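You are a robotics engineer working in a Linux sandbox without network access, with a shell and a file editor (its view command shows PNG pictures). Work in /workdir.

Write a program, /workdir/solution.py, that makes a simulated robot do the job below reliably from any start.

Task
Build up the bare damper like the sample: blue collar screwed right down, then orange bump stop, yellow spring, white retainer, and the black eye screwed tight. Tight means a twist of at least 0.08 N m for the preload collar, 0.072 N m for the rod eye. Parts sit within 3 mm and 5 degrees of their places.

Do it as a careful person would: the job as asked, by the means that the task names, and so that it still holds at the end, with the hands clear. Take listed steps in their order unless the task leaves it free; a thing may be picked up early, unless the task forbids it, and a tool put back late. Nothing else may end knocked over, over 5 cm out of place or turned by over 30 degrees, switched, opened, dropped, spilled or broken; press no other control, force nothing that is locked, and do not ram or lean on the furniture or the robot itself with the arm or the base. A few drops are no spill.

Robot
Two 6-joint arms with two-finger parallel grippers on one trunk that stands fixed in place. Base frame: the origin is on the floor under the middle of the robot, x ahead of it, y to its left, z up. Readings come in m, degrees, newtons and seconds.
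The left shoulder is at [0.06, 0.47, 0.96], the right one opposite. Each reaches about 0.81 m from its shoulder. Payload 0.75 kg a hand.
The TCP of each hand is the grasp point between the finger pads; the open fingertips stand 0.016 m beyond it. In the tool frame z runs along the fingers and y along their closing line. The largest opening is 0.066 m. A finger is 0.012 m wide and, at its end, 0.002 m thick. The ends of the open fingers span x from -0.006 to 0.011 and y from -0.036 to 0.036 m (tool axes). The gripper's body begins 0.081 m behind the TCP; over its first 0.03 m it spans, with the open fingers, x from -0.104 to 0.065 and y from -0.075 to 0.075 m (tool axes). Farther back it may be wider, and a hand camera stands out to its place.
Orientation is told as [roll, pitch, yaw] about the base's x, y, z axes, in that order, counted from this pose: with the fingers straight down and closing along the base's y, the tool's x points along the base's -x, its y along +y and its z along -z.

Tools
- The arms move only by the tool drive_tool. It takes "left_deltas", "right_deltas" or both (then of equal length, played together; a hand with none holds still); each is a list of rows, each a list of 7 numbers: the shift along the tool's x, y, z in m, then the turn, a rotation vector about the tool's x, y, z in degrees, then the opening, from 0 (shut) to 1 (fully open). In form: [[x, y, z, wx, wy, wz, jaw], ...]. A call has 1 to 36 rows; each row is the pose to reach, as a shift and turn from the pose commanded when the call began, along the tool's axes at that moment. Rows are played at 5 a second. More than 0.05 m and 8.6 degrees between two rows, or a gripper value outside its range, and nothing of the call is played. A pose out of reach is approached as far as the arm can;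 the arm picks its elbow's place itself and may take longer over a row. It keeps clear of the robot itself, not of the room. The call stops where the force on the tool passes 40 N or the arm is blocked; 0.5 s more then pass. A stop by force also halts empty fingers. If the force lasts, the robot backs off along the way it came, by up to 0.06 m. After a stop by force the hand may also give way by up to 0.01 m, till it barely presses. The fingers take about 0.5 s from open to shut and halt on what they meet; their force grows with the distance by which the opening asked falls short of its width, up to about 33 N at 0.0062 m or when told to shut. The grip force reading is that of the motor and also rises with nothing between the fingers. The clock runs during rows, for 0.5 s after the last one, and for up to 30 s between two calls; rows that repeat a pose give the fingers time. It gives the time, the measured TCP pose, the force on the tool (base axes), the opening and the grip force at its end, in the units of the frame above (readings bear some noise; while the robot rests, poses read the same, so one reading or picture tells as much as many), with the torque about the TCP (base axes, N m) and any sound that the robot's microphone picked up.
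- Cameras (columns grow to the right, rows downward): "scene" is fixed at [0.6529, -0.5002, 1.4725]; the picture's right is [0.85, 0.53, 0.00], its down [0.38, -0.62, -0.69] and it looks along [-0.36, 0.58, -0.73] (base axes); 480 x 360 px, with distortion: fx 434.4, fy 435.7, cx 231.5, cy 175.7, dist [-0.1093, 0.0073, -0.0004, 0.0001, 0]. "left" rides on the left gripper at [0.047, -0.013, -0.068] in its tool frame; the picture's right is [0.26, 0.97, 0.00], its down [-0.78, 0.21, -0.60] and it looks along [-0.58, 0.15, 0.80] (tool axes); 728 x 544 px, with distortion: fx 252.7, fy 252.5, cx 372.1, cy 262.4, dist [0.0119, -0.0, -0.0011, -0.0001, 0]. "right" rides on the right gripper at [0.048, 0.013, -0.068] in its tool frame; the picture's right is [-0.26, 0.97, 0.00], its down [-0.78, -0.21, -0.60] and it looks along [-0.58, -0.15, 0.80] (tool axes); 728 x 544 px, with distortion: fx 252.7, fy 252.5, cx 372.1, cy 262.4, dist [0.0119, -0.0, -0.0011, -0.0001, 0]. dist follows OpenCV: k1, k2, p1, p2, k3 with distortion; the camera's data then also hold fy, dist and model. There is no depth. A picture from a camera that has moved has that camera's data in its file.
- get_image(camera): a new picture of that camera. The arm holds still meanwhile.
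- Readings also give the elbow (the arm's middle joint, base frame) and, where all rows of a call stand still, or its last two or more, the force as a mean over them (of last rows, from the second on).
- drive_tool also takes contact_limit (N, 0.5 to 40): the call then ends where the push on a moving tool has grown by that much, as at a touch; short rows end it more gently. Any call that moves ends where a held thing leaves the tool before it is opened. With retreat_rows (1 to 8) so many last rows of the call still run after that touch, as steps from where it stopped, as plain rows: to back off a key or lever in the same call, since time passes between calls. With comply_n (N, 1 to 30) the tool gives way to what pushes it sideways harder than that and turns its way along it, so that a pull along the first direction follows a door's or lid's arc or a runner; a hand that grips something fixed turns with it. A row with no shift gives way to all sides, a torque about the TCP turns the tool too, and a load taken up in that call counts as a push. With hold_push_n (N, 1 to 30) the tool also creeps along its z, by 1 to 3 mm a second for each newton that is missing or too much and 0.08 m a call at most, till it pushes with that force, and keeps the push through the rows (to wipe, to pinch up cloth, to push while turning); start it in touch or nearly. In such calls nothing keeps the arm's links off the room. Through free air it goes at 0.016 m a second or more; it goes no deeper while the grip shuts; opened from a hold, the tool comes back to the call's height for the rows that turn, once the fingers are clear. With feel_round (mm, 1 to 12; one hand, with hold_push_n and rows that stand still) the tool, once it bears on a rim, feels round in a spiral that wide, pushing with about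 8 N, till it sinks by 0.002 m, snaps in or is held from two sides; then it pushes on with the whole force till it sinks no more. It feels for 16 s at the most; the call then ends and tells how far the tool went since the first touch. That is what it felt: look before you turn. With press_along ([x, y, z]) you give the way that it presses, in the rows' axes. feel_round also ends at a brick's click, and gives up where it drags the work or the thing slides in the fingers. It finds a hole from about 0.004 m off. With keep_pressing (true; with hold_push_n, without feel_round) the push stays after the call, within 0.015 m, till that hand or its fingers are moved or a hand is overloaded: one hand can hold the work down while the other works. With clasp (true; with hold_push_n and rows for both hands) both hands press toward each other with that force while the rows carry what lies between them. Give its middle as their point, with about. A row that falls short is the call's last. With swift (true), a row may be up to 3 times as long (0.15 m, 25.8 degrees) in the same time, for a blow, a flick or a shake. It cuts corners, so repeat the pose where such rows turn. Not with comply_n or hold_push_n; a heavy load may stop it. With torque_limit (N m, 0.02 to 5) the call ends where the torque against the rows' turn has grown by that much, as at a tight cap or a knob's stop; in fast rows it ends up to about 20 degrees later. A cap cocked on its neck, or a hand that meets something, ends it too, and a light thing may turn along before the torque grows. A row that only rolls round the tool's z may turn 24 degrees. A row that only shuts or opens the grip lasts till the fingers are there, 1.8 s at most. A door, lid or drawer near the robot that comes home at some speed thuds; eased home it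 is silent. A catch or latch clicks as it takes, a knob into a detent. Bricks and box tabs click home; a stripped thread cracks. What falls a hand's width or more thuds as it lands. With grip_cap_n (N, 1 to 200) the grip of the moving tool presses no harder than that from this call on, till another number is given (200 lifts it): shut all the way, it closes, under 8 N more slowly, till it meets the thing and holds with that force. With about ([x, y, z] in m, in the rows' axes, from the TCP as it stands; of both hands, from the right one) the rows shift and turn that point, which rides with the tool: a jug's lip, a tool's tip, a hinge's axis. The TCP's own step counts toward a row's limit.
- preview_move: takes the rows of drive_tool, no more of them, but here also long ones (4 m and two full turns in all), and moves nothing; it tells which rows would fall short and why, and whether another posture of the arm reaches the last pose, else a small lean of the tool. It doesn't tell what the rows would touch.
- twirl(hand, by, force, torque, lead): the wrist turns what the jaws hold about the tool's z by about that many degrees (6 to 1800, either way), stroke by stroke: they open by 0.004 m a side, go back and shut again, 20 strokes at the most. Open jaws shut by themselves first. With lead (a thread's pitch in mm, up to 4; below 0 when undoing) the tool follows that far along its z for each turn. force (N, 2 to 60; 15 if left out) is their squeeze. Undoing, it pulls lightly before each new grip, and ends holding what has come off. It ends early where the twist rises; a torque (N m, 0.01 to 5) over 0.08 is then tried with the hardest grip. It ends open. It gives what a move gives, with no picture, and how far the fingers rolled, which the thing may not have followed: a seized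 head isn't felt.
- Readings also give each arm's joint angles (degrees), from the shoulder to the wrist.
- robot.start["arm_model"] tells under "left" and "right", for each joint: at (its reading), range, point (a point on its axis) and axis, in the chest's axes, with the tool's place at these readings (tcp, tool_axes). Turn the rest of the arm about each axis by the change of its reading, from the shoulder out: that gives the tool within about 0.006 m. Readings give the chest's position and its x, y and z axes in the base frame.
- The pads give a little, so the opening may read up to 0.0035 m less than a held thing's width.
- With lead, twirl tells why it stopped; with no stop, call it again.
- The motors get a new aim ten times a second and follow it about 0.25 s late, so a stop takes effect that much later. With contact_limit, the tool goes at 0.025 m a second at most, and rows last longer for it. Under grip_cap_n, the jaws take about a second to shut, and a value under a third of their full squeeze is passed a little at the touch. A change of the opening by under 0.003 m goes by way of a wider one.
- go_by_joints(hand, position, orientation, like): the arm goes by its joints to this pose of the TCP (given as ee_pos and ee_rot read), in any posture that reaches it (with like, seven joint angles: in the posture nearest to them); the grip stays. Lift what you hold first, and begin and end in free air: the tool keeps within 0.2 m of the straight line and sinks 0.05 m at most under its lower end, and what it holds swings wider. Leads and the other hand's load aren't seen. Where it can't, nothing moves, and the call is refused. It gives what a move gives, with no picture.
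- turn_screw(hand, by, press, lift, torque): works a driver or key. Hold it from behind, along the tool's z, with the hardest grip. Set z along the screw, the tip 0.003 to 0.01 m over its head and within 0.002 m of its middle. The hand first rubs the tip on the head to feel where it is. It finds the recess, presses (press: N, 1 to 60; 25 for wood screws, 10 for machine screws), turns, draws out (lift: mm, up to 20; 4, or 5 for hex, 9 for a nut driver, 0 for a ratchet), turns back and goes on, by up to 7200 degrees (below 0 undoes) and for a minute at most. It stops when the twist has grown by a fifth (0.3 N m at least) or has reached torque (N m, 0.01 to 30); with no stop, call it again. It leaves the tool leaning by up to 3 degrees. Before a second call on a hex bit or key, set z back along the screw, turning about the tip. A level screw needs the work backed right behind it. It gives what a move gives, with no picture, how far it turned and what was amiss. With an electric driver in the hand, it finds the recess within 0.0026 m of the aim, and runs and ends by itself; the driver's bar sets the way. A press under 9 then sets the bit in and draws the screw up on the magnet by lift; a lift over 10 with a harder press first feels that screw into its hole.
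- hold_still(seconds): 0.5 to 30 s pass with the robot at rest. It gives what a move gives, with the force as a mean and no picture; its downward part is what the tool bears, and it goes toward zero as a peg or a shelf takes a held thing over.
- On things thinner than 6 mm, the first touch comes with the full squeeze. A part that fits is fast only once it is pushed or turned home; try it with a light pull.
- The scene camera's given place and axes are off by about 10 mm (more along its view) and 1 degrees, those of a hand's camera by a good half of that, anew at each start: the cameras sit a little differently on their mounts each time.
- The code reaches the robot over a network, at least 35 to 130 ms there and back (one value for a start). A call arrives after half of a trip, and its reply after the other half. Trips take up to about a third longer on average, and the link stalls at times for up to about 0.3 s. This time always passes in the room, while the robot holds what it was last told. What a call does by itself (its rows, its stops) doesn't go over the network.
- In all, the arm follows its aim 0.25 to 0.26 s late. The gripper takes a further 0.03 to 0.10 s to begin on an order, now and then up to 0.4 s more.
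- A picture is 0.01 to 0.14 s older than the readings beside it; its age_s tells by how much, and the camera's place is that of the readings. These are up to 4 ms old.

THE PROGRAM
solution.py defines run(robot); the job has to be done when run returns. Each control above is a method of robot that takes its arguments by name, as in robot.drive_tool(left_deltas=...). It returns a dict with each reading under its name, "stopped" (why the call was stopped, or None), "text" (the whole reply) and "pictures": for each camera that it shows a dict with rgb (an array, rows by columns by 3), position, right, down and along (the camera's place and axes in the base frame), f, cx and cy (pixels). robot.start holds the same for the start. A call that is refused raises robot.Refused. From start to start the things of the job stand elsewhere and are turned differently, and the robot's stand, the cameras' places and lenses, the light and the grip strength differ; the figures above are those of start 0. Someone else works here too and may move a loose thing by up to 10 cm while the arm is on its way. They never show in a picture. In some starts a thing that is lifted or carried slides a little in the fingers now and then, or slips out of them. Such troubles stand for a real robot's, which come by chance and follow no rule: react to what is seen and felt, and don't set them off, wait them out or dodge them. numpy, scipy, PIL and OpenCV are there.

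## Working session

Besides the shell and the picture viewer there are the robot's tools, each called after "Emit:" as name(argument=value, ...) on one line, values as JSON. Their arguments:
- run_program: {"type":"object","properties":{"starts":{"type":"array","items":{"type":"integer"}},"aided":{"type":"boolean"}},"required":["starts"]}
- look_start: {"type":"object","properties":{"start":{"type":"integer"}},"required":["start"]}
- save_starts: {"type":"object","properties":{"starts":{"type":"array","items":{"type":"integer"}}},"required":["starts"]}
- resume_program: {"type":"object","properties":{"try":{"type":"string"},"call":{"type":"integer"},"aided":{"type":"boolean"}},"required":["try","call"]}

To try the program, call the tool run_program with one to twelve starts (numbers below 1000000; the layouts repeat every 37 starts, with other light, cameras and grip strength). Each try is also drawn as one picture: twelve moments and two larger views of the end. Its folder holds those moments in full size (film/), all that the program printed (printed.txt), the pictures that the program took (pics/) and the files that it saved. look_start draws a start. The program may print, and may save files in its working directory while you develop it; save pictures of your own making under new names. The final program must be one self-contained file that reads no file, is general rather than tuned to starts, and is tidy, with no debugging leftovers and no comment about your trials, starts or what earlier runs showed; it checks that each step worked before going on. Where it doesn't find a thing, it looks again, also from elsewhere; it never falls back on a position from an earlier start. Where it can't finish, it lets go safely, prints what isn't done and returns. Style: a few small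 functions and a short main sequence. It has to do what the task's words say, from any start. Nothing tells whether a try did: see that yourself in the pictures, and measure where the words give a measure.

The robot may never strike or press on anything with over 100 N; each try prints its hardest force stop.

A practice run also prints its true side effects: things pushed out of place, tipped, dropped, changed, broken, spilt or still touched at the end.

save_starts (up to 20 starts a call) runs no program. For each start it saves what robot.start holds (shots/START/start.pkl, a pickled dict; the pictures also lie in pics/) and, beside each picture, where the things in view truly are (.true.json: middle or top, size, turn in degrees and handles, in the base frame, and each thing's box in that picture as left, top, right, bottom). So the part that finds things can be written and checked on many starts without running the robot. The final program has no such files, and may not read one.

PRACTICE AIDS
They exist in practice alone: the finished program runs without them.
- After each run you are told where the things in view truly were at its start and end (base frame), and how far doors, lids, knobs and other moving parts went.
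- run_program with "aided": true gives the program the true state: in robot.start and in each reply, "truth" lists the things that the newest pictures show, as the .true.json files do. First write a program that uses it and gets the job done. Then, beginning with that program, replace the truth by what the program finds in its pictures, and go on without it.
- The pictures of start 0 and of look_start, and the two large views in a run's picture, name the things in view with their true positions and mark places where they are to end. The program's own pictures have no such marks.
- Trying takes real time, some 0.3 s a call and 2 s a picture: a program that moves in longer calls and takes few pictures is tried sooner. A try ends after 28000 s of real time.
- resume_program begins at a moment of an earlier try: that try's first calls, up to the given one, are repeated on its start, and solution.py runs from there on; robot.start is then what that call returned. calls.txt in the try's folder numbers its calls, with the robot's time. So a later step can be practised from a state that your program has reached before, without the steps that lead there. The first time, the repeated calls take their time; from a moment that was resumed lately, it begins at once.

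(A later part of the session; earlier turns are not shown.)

```bash
cd /workdir; cat src/40_calibration.py src/50_parts.py
```

```text
# ---------------------------------------------------------------- the stands, and calibration on them

PLATE = np.array([0.028, 0.036, 0.0065])        # half sides and thickness
SCREWS = [(x, y, 0.0077) for x in (-0.02, 0.02) for y in (-0.028, 0.028)]
BLOCK, CAP, THREAD = (0.022, 0.007, 0.024), (0.0125, 0.024, 0.035), (0.011, 0.035, 0.0515)
BODY, ROD = (0.0103, 0.0515, 0.0865), (0.0029, 0.0865, 0.1335)
BUILT = (0.017, 0.035, 0.155)                   # all that a finished damper carries
SPREAD = np.r_[deg([1.5, 1, 1, 3, 2, 3]), [0.007] * 3, deg([0.7] * 3)]


def stand_edges(eye, cover):
    """The edges of a stand that show from the eye; `cover` lists cylinders that hide its column."""
    corners = PLATE[:2] * np.array([(1, 1), (-1, 1), (-1, -1), (1, -1)])
    edges = []
    for a, b in zip(corners, np.roll(corners, -1, axis=0)):
        height = 0 if (eye[:2] - a) @ (a + b) > 0 else PLATE[2]
        edges.append(segment((*a, height), (*b, height), 12))
    edges += [circle(0.0037, 0, np.arange(6) * np.pi / 3) + [*screw, 0, 0, 0] for screw in SCREWS]
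    edges += [flanks(*CAP, eye, 2), flanks(*THREAD, eye, 4), flanks(*BODY[:2], BODY[2] - 0.002, eye, 10),
              flanks(*ROD, eye, 12)]
    edges = np.vstack(edges)
    column = [(r + 0.002, low, high) for r, low, high in (BLOCK, CAP, THREAD, BODY, ROD)]
    flat = edges[:, 2] < 0.01
    return edges[~(flat & hidden(edges[:, :3], eye, column) | hidden(edges[:, :3], eye, [BODY, *cover]))]


def finger_outline(views):
    """Signed distance, on a threefold grid, from the open fingers: they stay dark while the scene changes."""
    brightest = np.max([view.colour.mean(axis=2) for view in views], axis=0)
    labels, _ = ndimage.label(cv2.resize(brightest, None, fx=3, fy=3, interpolation=cv2.INTER_CUBIC) > 0.62)
    scene = (labels == np.bincount(labels[labels > 0]).argmax()).astype(np.uint8)
    outside, inside = (cv2.distanceTransform(m, cv2.DIST_L2, cv2.DIST_MASK_PRECISE) for m in (scene, 1 - scene))
    return (outside - inside) / 3


def finger_misfit(view):
    points = np.vstack([segment(FINGER[i], FINGER[i + 1], 10)[:, :3] for i in (0, 2, 3)]) + [0, OPENING / 2, 0]
    pixels = view.pixels(np.r_[points, points * [1, -1, 1]], view.mount) * 3 + 1
    return ndimage.map_coordinates(view.arm.outline, pixels.T[::-1], order=1, mode="nearest")


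def match_features(views):
    """Rows of two view numbers and the two rays of a feature that both views show."""
    sift = cv2.SIFT_create(1000, contrastThreshold=0.02, enable_precise_upscale=True)
    features, rows = [], []
    for view in views:
        mask = (view.arm.outline[1::3, 1::3] > 6).astype(np.uint8)
        points, looks = sift.detectAndCompute(view.rgb.mean(axis=2).astype(np.uint8), mask)
        features.append((view.rays(np.array([p.pt for p in points])), np.sqrt(looks / looks.sum(1, keepdims=True))))
    for i, j in itertools.combinations(range(len(views)), 2):
        distance = 1 - features[i][1] @ features[j][1].T
        best, two = distance.argmin(axis=1), np.partition(distance, 1, axis=1)
        good = (two[:, 0] < 0.6 * two[:, 1]) & (distance.argmin(axis=0)[best] == np.arange(len(best)))
        rows.append(np.c_[np.tile([i, j], (good.sum(), 1)), features[i][0][good], features[j][0][best[good]]])
    return np.vstack(rows)


def feature_misfit(cameras, matches):
    """How far, in about pixels, the two rays of each match pass each other."""
    A, B = cameras[matches[:, 0].astype(int)], cameras[matches[:, 1].astype(int)]
    a, b = (np.einsum("nij,nj->ni", C[:, :3, :3], ray) for C, ray in ((A, matches[:, 2:5]), (B, matches[:, 5:8])))
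    across_a, across_b = (np.cross(A[:, :3, 3] - B[:, :3, 3], ray) for ray in (a, b))
    return 250 * (across_a * b).sum(axis=1) / np.sqrt((across_a ** 2 + across_b ** 2).sum(axis=1))


class Calibration:
    """Finds both arms' errors and the two stands from fingers, matched features and the stands' edges."""

    def __init__(self, arms, views):
        self.arms, self.views, self.first = arms, list(views), {view.arm: view for view in views}
        self.stands, self.covers, self.edges = np.zeros((0, 3)), [], []
        for arm in arms:
            arm.outline = finger_outline([view for view in views if view.arm is arm])
        self.matches = np.zeros((0, 8))
        for scale in (30, 5):
            self.adjust(scale)
        self.matches = match_features(views)
        for scale in (10, 4, 1.5, 0.5):
            self.adjust(scale)
        self.matches = self.matches[abs(feature_misfit(self.cameras(), self.matches)) < 3]

    def stand(self, number):
        x, y, yaw = self.stands[number]
        return pose((x, y, TABLE), turn(yaw * UP))

    def cameras(self):
        cameras = np.empty((len(self.views), 4, 4))
        for arm in self.arms:
            own = [i for i, view in enumerate(self.views) if view.arm is arm]
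            tools = arm.fk(np.array([self.views[i].q for i in own]) + arm.errors[:6])
            cameras[own] = tools @ np.array([self.views[i].seat for i in own]) @ step(arm.errors[6:])
        return cameras

    def adjust(self, scale):
        def residuals(x):
            self.arms[0].errors, self.arms[1].errors, self.stands = x[:12], x[12:24], x[24:].reshape(-1, 3)
            cameras, stands = self.cameras(), [inv(self.stand(k)) for k in range(len(self.stands))]
            terms = [x[:24] / spread[:24], 0.7 * soften(feature_misfit(cameras, self.matches), scale)]
            terms += [soften(finger_misfit(view), scale) * max(1, scale / 2) for view in self.first.values()]
            terms += [soften(misfit(self.views[i], stands[k] @ cameras[i], found), scale) * found[:, 7]
                      for i, k, found in self.edges]
            return np.concatenate(terms)

        spread = np.r_[SPREAD, SPREAD, np.tile([0.003, 0.003, 0.03], len(self.stands))]
        start = np.r_[self.arms[0].errors, self.arms[1].errors, self.stands.ravel()]
        residuals(least_squares(residuals, start, x_scale=spread, max_nfev=12, ftol=1e-3).x)

    def measure(self, i, reach):
        view = self.views[i]
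        for k, cover in enumerate(self.covers):
            camera = inv(self.stand(k)) @ view.camera
            if norm(camera[:3, 3]) < 0.4:
                found = find_edges(view, camera, stand_edges(camera[:3, 3], cover), reach, view.linear, view.free())
                if len(found) > 15:
                    yield i, k, found

    def sight(self, view, cover):
        """The damper's pose as one close view shows it, given the cylinders that hide some of it."""
        camera, x, image, free = inv(self.stand(0)) @ view.camera, np.zeros(6), view.linear, view.free()
        spread = np.r_[[0.001] * 3, deg([0.25] * 3)]
        for reach in (4, 2.5, 1.5):
            seen = camera @ step(x)
            found = find_edges(view, seen, stand_edges(seen[:3, 3], self.covers[0] + cover), reach, image, free)
            x = refine(lambda x: np.r_[soften(misfit(view, camera @ step(x), found), reach / 4) * found[:, 7],
                                       x / spread], x, spread)
        return view.camera @ inv(camera @ step(x))

    def place_stands(self, damper, sample):
        self.stands, self.covers = np.array([damper, sample]), [[], [BUILT]]
        for reach in (5, 3, 2, 1.5):
            self.edges = [e for i in range(len(self.views)) for e in self.measure(i, reach)]
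            self.adjust(reach / 4)


def band(size, inner, outer, yaw=None):
    """An averaging kernel between two circles (radii in mm) or, given a yaw, two outlines of the plate."""
    x, y = np.mgrid[-size:size + 1, -size:size + 1]
    distance = np.hypot(x, y)
    if yaw is not None:
        distance = np.maximum(abs(x * np.cos(yaw) + y * np.sin(yaw)) - 1000 * PLATE[0],
                              abs(y * np.cos(yaw) - x * np.sin(yaw)) - 1000 * PLATE[1])
    kernel = ((distance >= inner) & (distance <= outer)).astype(np.float32)
    return kernel / kernel.sum()


def find_stands(views, grid, top):
    """Place and yaw of the bare damper's stand and of the sample's: dark plates, the sample's under yellow."""
    dark, yaws = np.clip((0.7 - top.max(axis=2)) / 0.2, 0, 1), deg(np.arange(0, 180, 3))
    scores = np.array([cv2.filter2D(dark, -1, band(56, -7, -1, yaw) - band(56, 2, 7, yaw)) for yaw in yaws])
    best, stands = scores.max(axis=0), []
    for _ in range(2):
        i, j = np.unravel_index(best.argmax(), best.shape)
        if best[i, j] < 0.7:
            raise Failed("the damper and the sample were not both found")
        stands.append([*grid[i, j], yaws[scores[:, i, j].argmax()]])
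        best[norm(grid - grid[i, j], axis=2) < 0.05] = 0

    def yellowness(stand):
        patch = np.mgrid[-0.012:0.013:0.001, -0.012:0.013:0.001].T + stand[:2]
        colour = top_view(views, patch, 0.08)
        return np.mean(colour[..., 1] - colour[..., 2])

    return sorted(stands, key=yellowness)


# ---------------------------------------------------------------- finding the parts

class Part:
    """A loose part. Its frame has the origin in the middle of its foot and z along its axis."""

    def __init__(self, name, rings, bore, seat, tips, hold, thread=0):
        self.name, self.rings, self.bore = name, np.array(rings) / 1000, bore / 1000
        self.radius, self.height = self.rings[:, 0].max(), self.rings[:, 2].max()
        self.width = 2 * self.radius - 0.0007   # what the opening reads when it is held
        self.seat = seat / 1000                 # its foot over the table when it is in place
        self.tips = tips / 1000                 # the lowest fingertip over its foot when it is picked up
        self.hold = hold / 1000                 # from the fingertips back to the middle of the grip
        self.thread = thread / 1000             # how far it is screwed down


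COLLAR = Part("blue collar", [(16.8, 0, 8.6)], bore=11.2, seat=36.7, tips=1.5, hold=3.5, thread=4.3)
STOP = Part("orange bump stop", [(7.9, 0, 12)], bore=3.2, seat=88, tips=2.5, hold=4.5)
SPRING = Part("yellow spring", [(14.4, 2, 72)], bore=12, seat=45.7, tips=48, hold=10)
RETAINER = Part("white retainer", [(11.5, 1, 5.5), (15.8, 5.5, 9)], bore=3.3, seat=114.3, tips=1.5, hold=4)
EYE = Part("black rod eye", [(6.9, 0, 16), (6.9, 16, 30)], bore=3, seat=124, tips=5, hold=5, thread=4.2)
PARTS = [COLLAR, STOP, SPRING, RETAINER, EYE]
GRID = np.moveaxis(np.mgrid[0.18:0.66:0.001, -0.42:0.40:0.001], 0, -1)


def likeness(part, colour):
    """From 0 to 1, how well colours (the table's white being 1, 1, 1) fit a part."""
    r, g, b = np.moveaxis(colour, -1, 0)
    orange = (r - g) / (r + g + 0.1)
    value = {COLLAR: lambda: ((b - r) / (b + r + 0.1) - 0.15) / 0.15,
             STOP: lambda: (orange - 0.12) / 0.08,
             SPRING: lambda: np.minimum((g - b) / (g + b + 0.1) - 0.06, 0.35 - 1.5 * orange) / 0.1,
             RETAINER: lambda: np.minimum(b - 0.4, 0.3 - abs(r - b)) / 0.15,
             EYE: lambda: np.minimum(0.55 - np.maximum(r, b), 0.25 - abs(r - b)) / 0.15}[part]()
    value = np.clip(value, 0, 1).astype(np.float32)
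    return cv2.morphologyEx(value, cv2.MORPH_CLOSE, np.ones((9, 9))) if part is SPRING else value


def outline(part, eye):
    """The edges of a part's outline seen from the eye (in its frame), each with the part on its left."""
    edges, facing = [], np.arctan2(eye[1], eye[0])
    for radius, low, high in part.rings:
        half = np.arccos(min(1, radius / norm(eye[:2])))
        near, far = np.linspace(-half, half, 18)[1:-1], np.linspace(half, 2 * np.pi - half, 22)[1:-1]
        edges.append(flanks(radius, low, high, eye, int(np.clip((high - low) * 800, 4, 20))))
        for height, above in ((low, -1), (high, 1)):
            behind = (eye[2] - height) * above > 0
            edges.append(circle(radius, height, facing + (far if behind else near)) * [1, 1, 1, *[-above * (-1) ** behind] * 3])
    edges = np.vstack(edges)
    points = edges[:, :3]
    beyond = ~hidden(points, eye, part.rings) & ~hidden(points, 2 * points - eye, part.rings)
    return edges[beyond]


def spring_shape(view, camera, within):
    """A picture of the spring with the gaps between its coils filled, for a spring about where it is expected."""
    r, g, b = np.moveaxis(view.colour, -1, 0)
    near, filled = np.zeros((2,) + r.shape, np.uint8)
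    around = np.vstack([circle(SPRING.radius + within, height, np.arange(16) * np.pi / 8)[:, :3]
                        for height in (-within, SPRING.height + within)])
    cv2.fillConvexPoly(near, cv2.convexHull(view.pixels(around, camera).round().astype(np.int32)), 1)
    labels, _ = ndimage.label(near & view.free() & (g - b > 0.27 * (g + b + 0.1)) & (r - g < 0.21 * (r + g + 0.1)),
                              np.ones((3, 3)))
    sizes = np.bincount(labels.ravel())[1:]
    if sizes.sum() > 0.03 * near.sum():
        wire = np.isin(labels, 1 + np.flatnonzero(sizes > 0.15 * sizes.max()))
        cv2.fillConvexPoly(filled, cv2.convexHull(cv2.findNonZero(wire.astype(np.uint8))), 1)
    return filled.astype(np.float32)


def agreement(part, view, camera):
    """From 0 to 1, how much the view looks as if the part were there; None where it would not show."""
    edges = outline(part, camera[:3, 3])
    pixels = view.pixels(edges[:, :3], camera)
    middle, free = view.pixels(part.height / 2 * UP, camera), view.free()
    own = likeness(part, view.colour)
    inner, outer = middle + 0.7 * (pixels - middle), pixels + unit(pixels - middle) * 0.004 * view.focus / norm(camera[:3, 3])
    shows = np.minimum(sample(free, inner[None], 0), sample(free, outer[None], 0))[0] > 0.99
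    if shows.mean() < 0.3:
        return None
    inside, outside = (sample(own, p[None, shows]).mean() for p in (inner, outer))
    if part is RETAINER:
        grey, hole = view.colour.mean(axis=2), view.pixels(part.height * UP, camera)
        darkest = np.nanmin(sample(grey, hole + np.mgrid[-2:3, -2:3].T, 1))
        return inside * np.clip(3 * (1 - darkest / np.median(sample(grey, inner[None, shows]))), 0, 1)
    return inside * (1 - outside)


def candidates(part, top):
    """The likeliest places of a part in a top view, with their scores."""
    def mean(image, inner, outer):
        return cv2.filter2D(image, -1, band(int(outer) + 1, inner, outer), borderType=cv2.BORDER_CONSTANT)

    radius, bore, table = 1000 * part.radius, 1000 * part.bore, likeness(RETAINER, top)
    if part is RETAINER:
        grey = top.mean(axis=2)
        face = mean(grey, bore + 2, radius - 2)
        rough = np.sqrt(abs(mean(grey ** 2, bore + 2, radius - 2) - face ** 2))
        scores = np.clip(2.5 * (face - mean(grey, 0, bore - 1) - 3 * rough) / (face + 0.1), 0, 1)
        scores *= mean(table, bore + 2, radius + 8) ** 2
    else:
        scores = mean(likeness(part, top), 0 if part in (SPRING, EYE) else bore + 0.5, radius)
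        scores *= (0.1 + 0.9 * mean(table, radius + 3, radius + 10)) ** (1 if part is SPRING else 2)
    for _ in range(5):
        best = np.unravel_index(scores.argmax(), scores.shape)
        yield GRID[best], scores[best]
        scores[norm(GRID - GRID[best], axis=2) < 0.01] = 0


def rank_places(part, views, top, stands):
    """Places where the part may stand, best first, with how well the top view and the single views bear it out."""
    ranked = []
    for (x, y), score in candidates(part, top):
        place = pose((x, y, TABLE))
        votes = [agreement(part, view, inv(place) @ view.camera) for view in views
                 if not any(hidden(np.array([[x - a, y - b, part.height / 2]]), view.camera[:3, 3] - (a, b, TABLE),
                                   [(BUILT[0], 0, BUILT[2])])[0] for a, b, _ in stands)]
        votes = [vote for vote in votes if vote is not None and np.isfinite(vote)]
        if votes and norm(stands[:, :2] - (x, y), axis=1).min() > 0.03:
            ranked.append((max(score, 0) ** 0.5 * np.percentile(votes, 45), place))
    return sorted(ranked, key=lambda entry: -entry[0])


def part_edges(part, eye):
    edges = outline(part, eye)
    if part is EYE:
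        return edges[edges[:, 2] < part.rings[0, 2] - 0.001]
    if part is SPRING:
        return edges
    return np.r_[edges, circle(part.bore, part.height, np.arange(20) * np.pi / 10) * [1, 1, 1, -1, -1, -1]]


def all_edges(part, eye):
    """The same with the near rim of a flat top, which lies within the outline."""
    rim = circle(part.radius, part.height, np.arctan2(eye[1], eye[0]) + np.linspace(-1.2, 1.2, 18))
    return part_edges(part, eye) if part in (SPRING, EYE) else np.r_[part_edges(part, eye), rim]


def contrast(part, view, camera, within):
    """A function that tells how well the part's colour ends at its edges, for a camera pose and shifts in pixels."""
    grey = view.colour.mean(axis=2)
    own = {RETAINER: lambda: grey, EYE: lambda: -np.log(np.clip(grey, 0.15, 0.7)),
           SPRING: lambda: spring_shape(view, camera, within)}.get(part, lambda: likeness(part, view.colour))()
    own = cv2.GaussianBlur(np.where(view.free(), own, np.nan), (3, 3), 0)

    def scores(camera, shifts=np.zeros((1, 2))):
        edges = part_edges(part, camera[:3, 3])
        pixels, normals = edge_pixels(view, camera, edges)
        inside, outside = (sample(own, pixels + k * normals + shifts[:, None]) for k in (2, -2))
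        steps = np.nan_to_num(inside - outside)
        if part is RETAINER:
            steps = np.clip(steps, -0.03, np.where(norm(edges[:, :2], axis=1) < 0.005, 0.5, 0.05))
        return np.minimum(steps, 0.6) if part is EYE else steps, normals

    return scores


def best_shift(part, view, camera, within):
    """The rays, in the part's frame, to where it is expected and to where its outline lies on its colour."""
    size = min(int(within * view.focus[0] / norm(camera[:3, 3])), 45)
    shifts = np.mgrid[-size:size + 1, -size:size + 1].reshape(2, -1).T
    steps, _ = contrast(part, view, camera, within)(camera, shifts)
    middle = view.pixels(part.height / 2 * UP, camera)
    return view.rays(np.array([middle, middle + shifts[steps.sum(axis=1).argmax()]])) @ camera[:3, :3].T


def slide(part, view, camera):
    """How far a held part lies higher on its axis than expected."""
    scores, rises = contrast(part, view, camera, 0.02), np.arange(-2.2 * part.hold, 0.007, 0.0005)
    support = [steps[0] @ abs(normals[:, 1]) for steps, normals in (scores(pose(-rise * UP) @ camera) for rise in rises)]
    return rises[np.argmax(np.where(abs(rises) < 0.0016, 1.3, 1) * support + 1e-3 * (abs(rises) < 0.0003))]


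def fit_part(part, sights, guess, spread, within, held=False):
    """The part's pose that fits its edges best.

    `sights` pairs views with their cameras' poses, in the same frame as `guess`. `spread` tells how far the
    guess may be off along and about that frame's axes; `within` how far it is sought for in the last view.
    """
    def placed(x):
        return pose(guess[:3, 3] + x[:3], turn(x[3:]) @ guess[:3, :3])

    def residuals(x, found, scale):
        terms = [soften(misfit(view, inv(placed(x)) @ camera, f), scale) * f[:, 7] for (view, camera), f in zip(sights, found)]
        return np.concatenate(terms + [x / spread])

    view, camera = sights[-1]
    own = inv(guess) @ camera
    before, after = (guess[:3, :3] @ ray for ray in best_shift(part, view, own, within))
    distance, across = norm(own[:3, 3] - part.height / 2 * UP), np.eye(3) - np.outer(after, after)
    weights = np.diag(1e-4 / np.array(spread[:3]))
    x = np.r_[np.linalg.lstsq(np.r_[across, weights], np.r_[-distance * across @ before, 0, 0, 0])[0], 0, 0, 0]
    images = [(spring_shape(view, inv(placed(x)) @ camera, 0.004) if part is SPRING else view.colour, view.free(held))
              for view, camera in sights]
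    for reach in (4, 3, 2, 1.5):
        cameras = [inv(placed(x)) @ camera for _, camera in sights]
        found = [find_edges(view, camera, all_edges(part, camera[:3, 3]), reach, *image)
                 for (view, _), camera, image in zip(sights, cameras, images)]
        x = refine(lambda x: residuals(x, found, reach / 4), x, spread)
    return placed(x)


def height_on_rod(part, view, camera):
    """The height of a part's foot on the damper: where its rims lie on the strongest edges of the view."""
    if part is SPRING:
        image = spring_shape(view, pose(-part.seat * UP) @ camera, 0.01)[..., None]
    else:
        image = np.dstack([view.colour, likeness(part, view.colour)])
    image = cv2.GaussianBlur(np.where(view.free()[..., None], image, np.nan), (0, 0), 1.2)

    def support(height):
        own = pose(-height * UP) @ camera
        edges = all_edges(part, own[:3, 3])
        pixels, normals = edge_pixels(view, own, edges[norm(edges[:, :2], axis=1) > part.bore + 0.001])
        change = np.diff(sample(image, pixels + np.multiply.outer((-1.5, 1.5), normals)), axis=0)
        return np.nansum(np.sqrt(abs(change.reshape(len(pixels), -1))) * abs(normals[:, 1:]))

    return max(np.arange(part.seat - 0.003, ROD[2] if part is STOP else part.seat + 0.012, 0.00025), key=support)
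```

```bash
cd /workdir; cat src/60_plan.py src/70_hold.py
```

```text
# ---------------------------------------------------------------- choosing grasps

LEANS = (25, 15, 35, 45, 5)                     # degrees by which the fingers point away from the camera's side
PAD = 0.003                                     # the middle of the pads along the tool's x
TRUNK = np.array([0.14, np.inf, 0.84])          # the robot's body lies behind and under this corner


def grasp(part, lean):
    """The tool's pose in the frame of the part that it holds."""
    axes = attitude(0, -lean, 0)
    height = part.tips + part.hold * np.cos(deg(lean)) + 0.005 * np.sin(deg(lean))
    return pose(height * UP - axes @ [PAD, 0, 0.016 - part.hold], axes)


def spot(place, yaw, rise=0):
    """An upright frame at a place, or some way over it."""
    return pose(np.asarray(place) + rise * UP, turn(yaw * UP))


def lattice(xs, ys, zs):
    return np.array(list(itertools.product(xs, ys, zs))) / 1000


HAND = np.vstack([lattice((-20, 8, 35), range(-75, 76, 15), (-78, -100)), lattice((45, 58, 70), (-30, -10, 10, 30), (-62, -90)),
                  lattice((-104, -80, -55), (-22, 0, 22), (-100, -135)),
                  lattice((-35, 0, 35), (-40, 0, 40), range(-120, -241, -30))])


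def hand_points(opening):
    """Points on the hand, in the tool's frame."""
    finger = np.vstack([lattice(np.linspace(-3 - 25 * s, 9 + 22 * s, 3), (0, 2 + 22 * s), [16 - 70 * s])
                        for s in np.linspace(0, 1, 8)]) + [0, opening / 2, 0]
    return np.vstack([finger, finger * [1, -1, 1], HAND])


def clearance(arm, T, points, posts):
    """The least room between the hand and forearm and the robot or upright posts (rows of x, y, radius, top)."""
    forearm = arm.points[1] + np.outer(np.linspace(0.7, 1, 7), arm.wrist(T)) - 0.035 * UP
    points = np.r_[carry(T, points), forearm]
    posts = posts[norm(posts[:, :2] - T[:2, 3], axis=1) < 0.3]
    aside = norm(points[:, None, :2] - posts[:, :2], axis=2) - posts[:, 2]
    from_trunk = norm(np.maximum(points - TRUNK, 0), axis=1).min() - 0.035
    return np.maximum(aside, points[:, 2:] - TABLE - posts[:, 3]).min(initial=from_trunk)


def crowding(room):
    return np.inf if room < 0.002 else 3 * max(0, 1 - room / 0.014)


def best_pick(arm, part, place, lean, posts, misses=()):
    """The cost and yaw of the best way to stand the hand round a part on the table, shunning ways that missed."""
    best, hold, points = (np.inf, 0), grasp(part, lean), hand_points(2 * part.radius + 0.018)
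    for swing in sorted(range(-120, 121, 15), key=abs):
        yaw, cost = arm.heading(place) + deg(swing), abs(swing) / 90
        cost += sum(by is arm and norm(at - place) < 0.015 and abs(way - yaw) < deg(40) for by, at, way in misses)
        poses = [spot(place, yaw, rise) @ hold for rise in (0, 0.03, 0.07, 0.11, 0.15)]
        if cost < best[0] and max(map(arm.overreach, poses[:2])) < 0 and all(map(arm.bent, poses)):
            cost += crowding(min(clearance(arm, arm.drawn_in(T), points, posts) for T in poses))
            best = min(best, (cost, yaw))
    return best


def mount_yaws(arm, part, foot, lean, posts):
    """The widest run of yaws at which the hand can lead a part from over the rod down to its seat."""
    hold, points, runs = grasp(part, lean), hand_points(2 * part.radius + 0.02), [[]]
    if part is COLLAR and lean < LEANS[0]:
        return []                               # the rod would meet the gripper's body
    for yaw in arm.heading(foot) + deg(np.arange(-75, 76, 5)):
        low, high = (spot(foot, yaw, rise) @ hold for rise in (part.seat, ROD[2] + 0.015))
        if max(map(arm.overreach, (low, high))) < 0 and arm.bent(low) and clearance(arm, low, points, posts) > 0.012:
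            runs[-1].append(yaw)
        else:
            runs.append([])
    return max(runs, key=len)


def mount_cost(part, yaws):
    if len(yaws) < (13 if part in (COLLAR, EYE) else 3):
        return np.inf
    return max(0, 2.5 - yaws[-1] + yaws[0]) * (1.5 if part in (COLLAR, EYE) else 0.5)


# ---------------------------------------------------------------- a part in the hand

IN_HAND = [0.0012, 0.0003, 0.0012, 0.01, 0.01, 0.01]
SPOTS = np.mgrid[-5:5.1:0.25, -4:4.1:0.25].reshape(2, -1).T / 1000     # away from the camera, and across
SHOULDER = 0.118                                # where the rod's thread ends
SWAY = deg([0.7, 0, 0, 0, 0, 0])
PITCH = 0.001                                   # of both threads
GENTLE, FIRM, HARD = 0.05, 0.2, 0.3             # torques that end a stroke: at a thread's end, and to tighten
HEAD = 0.0145                                   # from a grip on the eye's shank up to one on its flat head


class Hold:
    """A part between the fingers of an arm, and the work on the damper with it."""

    def __init__(self, calibration, arm, part, lean, yaws=(0,)):
        self.calibration, self.arm, self.part, self.lean, self.yaws = calibration, arm, part, lean, yaws
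        self.seat = inv(grasp(part, lean))      # the part's pose in the tool's frame
        self.foot, self.yaw = calibration.stand(0)[:3, 3], self.middle

    @property
    def middle(self):
        return self.yaws[len(self.yaws) // 2]

    @property
    def place(self):
        return self.arm.tool @ self.seat

    @property
    def height(self):
        return self.place[2, 3] - self.foot[2]

    def at(self, height, yaw=None, aside=(0, 0)):
        """The tool's pose for the part on the damper's axis."""
        return spot(self.foot, self.yaw if yaw is None else yaw, height) @ pose((*aside, 0)) @ inv(self.seat)

    def holds(self):
        return self.arm.jaw == 0 and abs(self.arm.width - self.part.width) < 0.003

    def feel(self):
        if not self.holds():
            raise Failed("it is not in the fingers")

    def look(self):
        """Follows any slide of the part in the fingers."""
        self.feel()
        view = View(self.arm)
        rise = slide(self.part, view, inv(self.seat) @ view.mount)
        before = self.seat[:3, 3].copy()  # dev
        self.seat = self.seat @ pose(rise * (abs(rise) > 0.002) * UP)
        self.seat[1, 3] = 0
        self.seat[:3, 3] = fit_part(self.part, [(view, view.mount)], self.seat, IN_HAND, 0.0015, held=True)[:3, 3]
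        risen = (grasp(self.part, self.lean) @ self.seat)[2, 3]
        print('  in hand', round(rise * 1000, 1), ((self.seat[:3, 3] - before) @ self.seat[:3, :3] * 1000).round(1), round(risen * 1000, 1), TRUTH(self.part, self.place))  # dev
        if abs(risen) > max(self.part.hold, 0.0045):
            raise Failed("it slid in the fingers")
        return view

    def sight(self, view):
        """Finds the damper's axis at the part's height anew; gives the damper's pose."""
        height = self.place[2, 3] - TABLE
        stand = self.calibration.sight(view, [(self.part.radius, height, height + self.part.height)])
        self.foot = carry(stand, (height - 0.012) * UP) - (height - 0.012) * UP
        return stand

    def lower(self, height, pace=0.004, **options):
        self.arm.move(self.at(height), pace, rest=2, **options)
        self.feel()

    def peck(self, top, aside):
        """Lines the part up just over a height and lets the shoulder alone lower it; True if it goes on."""
        arm, point = self.arm, self.seat[:3, 3]
        T, J = arm.jacobian(arm.q + arm.errors[:6])
        way = J[:3, 1] + np.cross(J[3:, 1], T[:3, :3] @ point)
        entry = carry(self.at(top, aside=aside), point)
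        arm.settle(entry + 0.005 * way / way[2], point, within=(0.0006, 0.002), tries=6)
        before = self.place[:3, 3]  # dev
        arm.lead[1:3] = 1, 0
        aim = np.r_[arm.aim[0], (arm.q + arm.lag(arm.lead))[1:3], arm.aim[3:]]
        sink = self.height - top + 0.004
        for count in range(6):
            height, aim[1], sink = self.height, aim[1] - sink / way[2], 0.003
            arm.drive([(arm.aim + aim) / 2] + [aim] * 3, free=False)
            print('  peck', (aside * 1000).round(1), ((before - self.foot) @ turn(self.yaw * UP) * 1000).round(1), ((self.place[:3, 3] - self.foot) @ turn(self.yaw * UP) * 1000).round(1))  # dev
            if self.height < top - 0.0025:
                return True
            if count >= 2 and height - self.height < 0.0003:
                break
        return False

    def caught(self):
        """True if the rod keeps the part from following the arm from side to side; then that is where it is."""
        self.lower(ROD[2] - 0.007, free=False)
        aim, places = self.arm.aim, []
        for way in (1, -1, 0):
            self.arm.drive([aim + way * SWAY] * 3, free=False)
            places.append(self.place[:3, 3])
        print('  sway', (norm((places[0] - places[1])[:2]) * 1000).round(1), ((np.mean(places, axis=0) - self.foot) @ turn(self.yaw * UP) * 1000).round(1), TRUTH(self.part))  # dev
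        if norm((places[0] - places[1])[:2]) > 0.55 * SWAY[0] * norm((self.foot - self.arm.points[1])[:2]):
            return False
        self.seat[:3, 3] += (self.foot - np.mean(places, axis=0)) * [1, 1, 0] @ self.arm.tool[:3, :3]
        return True

    def slip_over(self, top):
        """Brings the part's hole over what ends at that height, each time trying the likeliest spot that is left."""
        odds, drift = np.exp(-0.5 * norm(SPOTS / (0.0016, 0.0012), axis=1) ** 2), np.zeros(2)
        for count in range(16):
            self.lower(top + 0.011, free=count == 0)
            if count % 2 == 0:
                self.sight(self.look())
            aside = SPOTS[odds.argmax()]
            if self.peck(top, aside - drift) and (top < ROD[2] or self.caught()):
                return
            landed = carry(inv(spot(self.foot, self.yaw)), self.place[:3, 3])[:2]
            odds *= 1 - 0.75 * np.exp(-(norm(SPOTS - landed, axis=1) / 0.001) ** 4)
            drift += np.clip(landed - aside, -0.002, 0.002) / 2
        raise Failed("it does not go on")

    def swing(self, yaw, height, pace=7.5, **options):
        """Turns the hand about the damper's axis, by `pace` degrees a row; True if it met resistance."""
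        start, last = self.height, self.yaw + (yaw_of(self.place) - self.yaw + np.pi) % (2 * np.pi) - np.pi
        steps = np.linspace(0, 1, int(abs(yaw - last) / deg(pace)) + 2)[1:]
        self.yaw = yaw
        return bool(self.arm.follow([self.at(start + (height - start) * min(1, 3 * s), last + s * (yaw - last))
                                     for s in steps], **options)["stopped"])

    def let_go(self):
        self.arm.grip(2 * self.part.radius + 0.014)
        self.seat = inv(grasp(self.part, self.lean))

    def take(self, height, yaw):
        """Grips the part where it sits on the damper."""
        height -= 0.0015 * (self.part is COLLAR)
        self.swing(yaw, height + 0.001)
        self.arm.settle(self.foot + height * UP, self.seat[:3, 3], within=(0.0015, 0.0028))
        self.arm.grip(0)

    def stroke(self, by, push, pace, torque):
        """Turns the part clockwise by up to an angle; gives the angle and whether it met that torque."""
        start = self.yaw
        stopped = self.swing(max(self.yaws[0], start - by), self.height - push, pace, free=False, torque_limit=torque)
        angle = (start - yaw_of(self.place) + 1) % (2 * np.pi) - 1
        self.yaw = start - angle
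        return angle, stopped

    def screw(self, left):
        """Turns the part down by about so far: till two gentle strokes in a row stop, then three times firmly."""
        tight, stopped = 0, False
        for count in range(60):
            if tight < 2:
                angle, stopped = self.stroke(deg(60) if stopped or left < 0 else np.pi, 0.003 if count < 3 else 0.001, 7.5, GENTLE)
            else:
                angle, stopped = self.stroke(deg(50), 0, 3, FIRM)
            left -= PITCH * angle / (2 * np.pi)
            tight = tight + 1 if stopped or (tight >= 2 and left < 0.001) else 0
            print('  stroke', count, tight, ((self.place[:3, 3] - self.foot) * 1000).round(1), round(np.degrees(angle)), round(left * 1000, 1), self.arm.width, 'stop' * stopped, TRUTH(self.part))  # dev
            if tight == 5:
                return
            if left < -0.004:
                break
            self.let_go()
            self.take(self.part.seat + max(0, left), self.yaws[-1])
            self.feel()
        raise Failed("it does not get tight")

    def tighten_head(self):
        """Turns the eye on by its flat head, till two strokes in a row stop or one pries the fingers apart."""
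        stops = 0
        for _ in range(14):
            self.let_go()
            self.seat = self.seat @ pose(-HEAD * UP)
            self.take(EYE.seat, min(self.yaws[-1], self.yaw + np.pi / 2 * (self.yaw < self.yaws[0] + deg(15))))
            width = self.arm.width
            if width < 0.005:
                raise Failed("it is not in the fingers")
            before = TRUTH(EYE)  # dev
            stops = stops + 1 if self.stroke(deg(30), 0, 3, HARD)[1] else 0
            print('  head', stops, width, self.arm.width, round(np.degrees(self.yaw)), before, TRUTH(EYE))  # dev
            if stops == 2 or self.arm.width > width + 0.0012:
                return
        raise Failed("it does not get tight")

    def work_past(self, height, times):
        """Presses the part down to a height, twisting it to and fro so that it comes off any edge that it hangs on."""
        for count in range(10):
            yaw = np.clip(self.middle + deg(30) * (-1) ** count, self.yaws[0], self.yaws[-1])
            extra = 0.001 * count * (self.height > height)
            self.swing(yaw, min(self.height, height) - 0.004 - extra, free=False)
            self.feel()
            print('  twist', ((self.place[:3, 3] - self.foot) * 1000).round(1), self.arm.reply[self.arm.name + '_ft_force'], TRUTH(self.part), TRUTH(SPRING))  # dev
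            times -= self.height < height
            if not times:
                return True
        return False

    def lead_down(self, height):
        """Leads the part from a height on the damper down to its seat."""
        part = self.part
        if part is RETAINER:
            self.work_past(part.seat + 0.0017, 2)
            return
        if part is STOP and self.height > SHOULDER - 0.004 and not self.work_past(SHOULDER - 0.004, 1):
            return
        if part is SPRING:
            self.lower(part.seat + 0.009, free=False)
            self.sight(self.look())
            self.arm.settle(self.foot + (part.seat + 0.004) * UP, self.seat[:3, 3], (0.0006, 0.003), 5, free=False)
        self.lower(min(self.height, part.seat + part.thread) - 0.001, free=False)
        print('  down', ((self.place[:3, 3] - self.foot) * 1000).round(1), TRUTH(part))  # dev
        if part.thread:
            self.screw(min(height - part.seat, part.thread))
        if part is EYE:
            self.tighten_head()

    def seen_height(self):
        view = View(self.arm)
        return height_on_rod(self.part, view, inv(self.sight(view)) @ view.camera)

    def work_home(self, height):
        """Brings the part down from a height, lets go, and sees that it sits on its seat."""
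        for _ in range(4):
            self.lead_down(height)
            felt = self.height if self.part is RETAINER else 0
            self.let_go()
            height = max(self.seen_height(), felt)
            print('  seen', round((height - self.part.seat) * 1000, 1), round((felt - self.part.seat) * 1000, 1), TRUTH(self.part))  # dev
            if height < self.part.seat + 0.002:
                return
            self.take(height, self.middle)
            self.feel()
        raise Failed("it does not come down to its seat")
```

```bash
cd /workdir; cat src/80_job.py; cat dev_solution.py; cat build.py
```

```text
# ---------------------------------------------------------------- the job

SURVEY = [((0.30, 0.20, 1.02), (0, -15, -20)), ((0.28, 0.10, 1.00), (0, -20, 5)), ((0.36, 0.06, 0.97), (0, -10, 45)),
          ((0.34, 0.00, 0.98), (0, -5, -55)), ((0.42, 0.10, 0.97), (15, 10, -45)), ((0.45, 0.12, 0.98), (0, -15, -100)),
          ((0.50, 0.20, 0.98), (0, -20, -140)), ((0.32, 0.22, 0.96), (0, -35, -55))]      # for the left arm
VARIED = [((0, 0, 0), 0), ((-0.03, 0.03, 0), 15), ((0.02, -0.03, 0), -15)]              # shifts and turns of those
CLEAR = 0.175                                   # height over the table at which things may pass anywhere
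ATTEMPTS = 6
ON_TABLE = [0.01, 0.01, 0.001, 1e-4, 1e-4, 1e-4]


def mirrored(arm, position, angles):
    return pose(np.multiply(position, [1, arm.side, 1]), attitude(*np.multiply(angles, [arm.side, 1, arm.side])))


class Bench:
    """What is known of the arms and of the things on the table."""

    def __init__(self, robot):
        self.arms = [Arm(robot, "right"), Arm(robot, "left")]
        self.places, self.clutter, self.bare = {}, np.zeros((0, 4)), []
        self.mounted, self.brought, self.misses, self.tours = [], None, [], 0

    def park(self, arm):
        home = mirrored(arm, (0.25, 0.38, 1.05), (0, 0, 0))
        if norm(gap(home, arm.tool)[:3]) > 0.05:
            arm.move(home, pace=0.045)

    def use(self, arm):
        self.park(self.arms[arm is self.arms[0]])

    def look_round(self):
        """Pictures of the table from both hands, each time from somewhat other places."""
        shift, spin = VARIED[self.tours % len(VARIED)]
        self.tours, views = self.tours + 1, []
        for arm in self.arms:
            self.use(arm)
            for position, angles in SURVEY:
                station = mirrored(arm, np.add(position, shift), np.add(angles, (0, 0, spin)))
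                arm.move(arm.drawn_in(station), pace=0.045, jaw=OPENING, rest=4)
                views.append(View(arm))
        return views

    def survey(self):
        """Finds the errors of the arms, the two stands and the parts."""
        for _ in VARIED:
            with suppress(Failed):
                views = self.look_round()
                self.calibration = Calibration(self.arms, views)
                self.calibration.place_stands(*find_stands(views, GRID, top_view(views, GRID, 0.006)))
                return self.take_stock(views)
        raise Failed("the damper and the sample were not both found")

    def take_stock(self, views):
        """Finds the parts that are still loose, what else stands in the hands' way, and where the table is bare."""
        top, self.places = top_view(views, GRID, 0.009), {}
        for part in PARTS[len(self.mounted):]:
            for score, place in rank_places(part, views, top, self.calibration.stands)[:1]:
                print('  stock', part.name, round(score, 2), TRUTH(part, place))  # dev
                if score > 0.42:
                    self.places[part] = place[:3, 3]
        cells = GRID[::8, ::8][(cv2.blur(top[..., 0], (5, 5)) < 0.5)[::8, ::8] & (top[::8, ::8, 0] > 0)]
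        for x, y, radius, _ in self.posts(clutter=False):
            cells = cells[norm(cells - (x, y), axis=1) > radius + 0.008]
        self.clutter = np.c_[cells, np.tile([0.006, 0.055], (len(cells), 1))]
        bare = cv2.blur(likeness(RETAINER, top), (70, 70), borderType=cv2.BORDER_CONSTANT) > 0.93
        self.bare = GRID[::40, ::40][bare[::40, ::40]]

    @property
    def foot(self):
        """The middle of the damper's stand, on the table."""
        return self.calibration.stand(0)[:3, 3]

    def posts(self, without=None, damper=True, clutter=True):
        """What stands on the table, as rows of x, y, radius and top."""
        rows = [(*place[:2], part.radius + 0.001, part.height) for part, place in self.places.items()
                if part is not without]
        for k in range(not damper, 2):
            shapes = [(0.044, 0.008), (BLOCK[0], BLOCK[2]), (CAP[0], BODY[2]), (ROD[0], ROD[2])]
            shapes += [(radius, top) for radius, _, top in self.calibration.covers[k]]
            rows += [(*self.calibration.stands[k, :2], *shape) for shape in shapes]
        return np.vstack([rows] + [self.clutter] * clutter)

    def plan(self, part, place):
        """The cheapest way to bring a part from a place to the damper: its cost, the hold, the yaw at the table."""
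        best = np.inf, None, None
        for arm, lean in itertools.product(self.arms, LEANS):
            yaws = mount_yaws(arm, part, self.foot, lean, self.posts(part, damper=False))
            cost, yaw = mount_cost(part, yaws) + abs(lean - LEANS[0]) / 12, None
            if cost < best[0] and place is not None:
                extra, yaw = best_pick(arm, part, place, lean, self.posts(part), self.misses)
                cost += extra
            if cost < best[0]:
                best = cost, Hold(self.calibration, arm, part, lean, yaws), yaw
        return best

    def set_out(self, part):
        """If a part stands awkwardly for the hand that is to mount it, first sets it down in the open."""
        place, posts = self.places[part], self.posts(part)
        direct = self.plan(part, place)[0]
        if direct < 2:
            return
        picks = [(*best_pick(arm, part, place, lean, posts, self.misses), arm, lean)
                 for arm in self.arms for lean in LEANS]
        cost, yaw, arm, lean = min(picks, key=lambda pick: pick[0] + abs(pick[3] - LEANS[0]) / 40)
        spots = [np.r_[xy, TABLE] for xy in self.bare if (norm(posts[:, :2] - xy, axis=1) - posts[:, 2]).min() > 0.04]
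        for free in sorted(spots, key=lambda free: norm(free - self.foot * [0.7, 1, 1]))[:25]:
            extra, free_yaw = best_pick(arm, part, free, lean, posts)
            if extra < 1 and cost + extra + 1 + self.plan(part, free)[0] < min(direct, cost + 5):
                print(part.name, 'set out', round(direct, 2), round(cost, 2), arm.name, lean, free)  # dev
                held = Hold(self.calibration, arm, part, lean)
                self.bring(held, yaw, lambda: self.put_down(held, spot(free, free_yaw)))
                self.withdraw(arm)
                self.places[part] = free
                return

    def travel(self, arm, T, below=0.02, **options):
        """Goes to a pose over all things; `below` is how far the load hangs under the TCP."""
        height = TABLE + CLEAR + below
        for end in (arm.tool, T):
            arm.move(arm.drawn_in(pose(max(0, height - end[2, 3]) * UP) @ end), **options)
        arm.move(T, rest=3, **options)

    def withdraw(self, arm):
        """Opens the fingers and lifts the hand straight up."""
        for _ in range(3):
            with suppress(Failed):
                if arm.jaw == 0:
                    arm.grip(arm.width + 0.016)
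                rise = TABLE + CLEAR + 0.02 - arm.tool[2, 3]
                if rise > 0.01:
                    arm.move(arm.drawn_in(pose(rise * UP) @ arm.tool), pace=0.015, free=False)
                return

    def pick(self, held, yaw):
        """Goes down on a part, looking at it on the way, and grips it. Gives the pose in which it stood."""
        arm, part, hold = held.arm, held.part, inv(held.seat)
        place, views = pose(self.places[part]), []
        self.use(arm)
        self.travel(arm, arm.drawn_in(spot(place[:3, 3], yaw, 0.05 if part is SPRING else 0.075) @ hold), jaw=OPENING)
        for rise, within, least in ((0.028, 0.012, 0.4), (0.007, 0.008, 0.3), (0, 0.005, 0.25)):
            views.append(View(arm))
            place = fit_part(part, [(view, view.camera) for view in views], place, ON_TABLE, within)
            matches = [agreement(part, view, inv(place) @ view.camera) or 0 for view in views]
            print('  place', np.round(matches, 2), TRUTH(part, place))  # dev
            if not (matches[-1] > least and matches[0] > 0.4):
                raise Failed("it is not where it was")
            target = spot(place[:3, 3], yaw, rise) @ hold
            if rise:
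                arm.move(target, pace=0.008, rest=2, jaw=2 * part.radius + 0.018)
            arm.settle(target[:3, 3], within=(0.002, 0.004) if rise else (0.0008, 0.001))
        if norm(gap(target, arm.tool)[:3]) > 0.008:
            raise Failed("the hand does not get there")
        arm.grip(0)
        print('  grip', (gap(target, arm.tool) * 1000).round(1), arm.width)  # dev
        held.seat = inv(arm.tool) @ spot(place[:3, 3], yaw)
        held.seat[1, 3] = 0
        held.feel()
        return spot(place[:3, 3], yaw)

    def put_down(self, held, place):
        arm, hold = held.arm, inv(held.seat)
        if norm(held.place[:2, 3] - place[:2, 3]) > 0.015:
            self.travel(arm, arm.drawn_in(pose(0.03 * UP) @ place @ hold), below=hold[2, 3])
        arm.move(pose(0.008 * UP) @ place @ hold, pace=0.008, rest=3)
        arm.move(pose(-0.001 * UP) @ place @ hold, pace=0.003, rest=3, free=False)
        held.let_go()

    def bring(self, held, yaw, deliver):
        """Picks a part up and delivers it; if that fails while it is still held, it is put back."""
        self.misses.append((held.arm, self.places[held.part], yaw))
        place = self.pick(held, yaw)
        self.misses.clear()
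        try:
            held.arm.move(held.arm.drawn_in(pose(0.03 * UP) @ held.arm.tool), pace=0.008, rest=3)
            held.look()
            deliver()
        except Failed:
            if held.holds():
                self.put_down(held, place)
            raise

    def thread_on(self, held):
        """Carries a part to the damper and slips it over the rod."""
        self.travel(held.arm, held.at(ROD[2] + 0.02), below=inv(held.seat)[2, 3])
        self.brought = held.part
        if held.part in (COLLAR, SPRING):
            held.sight(held.look())
        held.slip_over({COLLAR: BODY[2], SPRING: STOP.seat + STOP.height}.get(held.part, ROD[2]))

    def regrip(self, held):
        """Grips a part that has come to lie on the damper; gives its height."""
        part = held.part
        self.use(held.arm)
        self.travel(held.arm, held.at(ROD[2] + 0.02), jaw=2 * part.radius + 0.02)
        held.arm.move(held.at(part.seat + 0.008), pace=0.008, rest=3)
        view = View(held.arm)
        height = height_on_rod(part, view, inv(held.sight(view)) @ view.camera)
        held.take(height, held.yaw)
        held.feel()
        return height

    def mount(self, part):
        """Puts a part, from the table or from where it lies on the damper, on its seat."""
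        if part in self.places:
            self.set_out(part)
        elif part is not self.brought:
            raise Failed("it was not found")
        cost, held, yaw = self.plan(part, self.places.get(part))
        if held is None:
            raise Failed("no hand can bring it to the damper")
        print(part.name, 'plan', round(cost, 2), held.arm.name, held.lean, yaw and round(np.degrees(yaw)), np.degrees([held.yaws[0], held.yaws[-1]]).round())  # dev
        if part in self.places:
            self.bring(held, yaw, lambda: self.thread_on(held))
            held.work_home(ROD[2])
        else:
            held.work_home(self.regrip(held))
        self.withdraw(held.arm)
        self.places.pop(part, None)
        self.mounted.append(part)
        self.calibration.covers[0].append((part.radius, part.seat, part.seat + part.height))

    def install(self, part):
        """Mounts one part; after a mishap it looks round and starts again."""
        for _ in range(ATTEMPTS):
            try:
                return self.mount(part)
            except Failed as trouble:
                print(f"The {part.name}: {trouble}.")
                EVENT(part, trouble)  # dev
                for arm in self.arms:
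                    self.withdraw(arm)
                self.take_stock(self.look_round())
        raise Failed(f"the {part.name} could not be put on")


def run(robot):
    bench = Bench(robot)
    try:
        bench.survey()
        CHECK('survey', bench)  # dev
        for part in PARTS:
            bench.install(part)
        print("The damper is built up.")
    except (Failed, robot.Refused) as trouble:
        print(f"Stopped: {trouble}. Not done: {', '.join(part.name for part in PARTS[len(bench.mounted):])}.")
    for arm in bench.arms:
        with suppress(Failed, robot.Refused):
            bench.withdraw(arm)
            bench.park(arm)
import sys
sys.path.insert(0,'/workdir')
import harness

run=harness.wrap(harness.lib.run)
"""python build.py [out] : concatenates src/*.py without the dev lines"""
import glob,sys
text=''.join(l for f in sorted(glob.glob('/workdir/src/*.py')) for l in open(f) if not l.rstrip().endswith('# dev'))
out=sys.argv[1] if len(sys.argv)>1 else '/workdir/final.py'
open(out,'w').write(text);compile(text,out,'exec');print(out,text.count('\n'),'lines')
```

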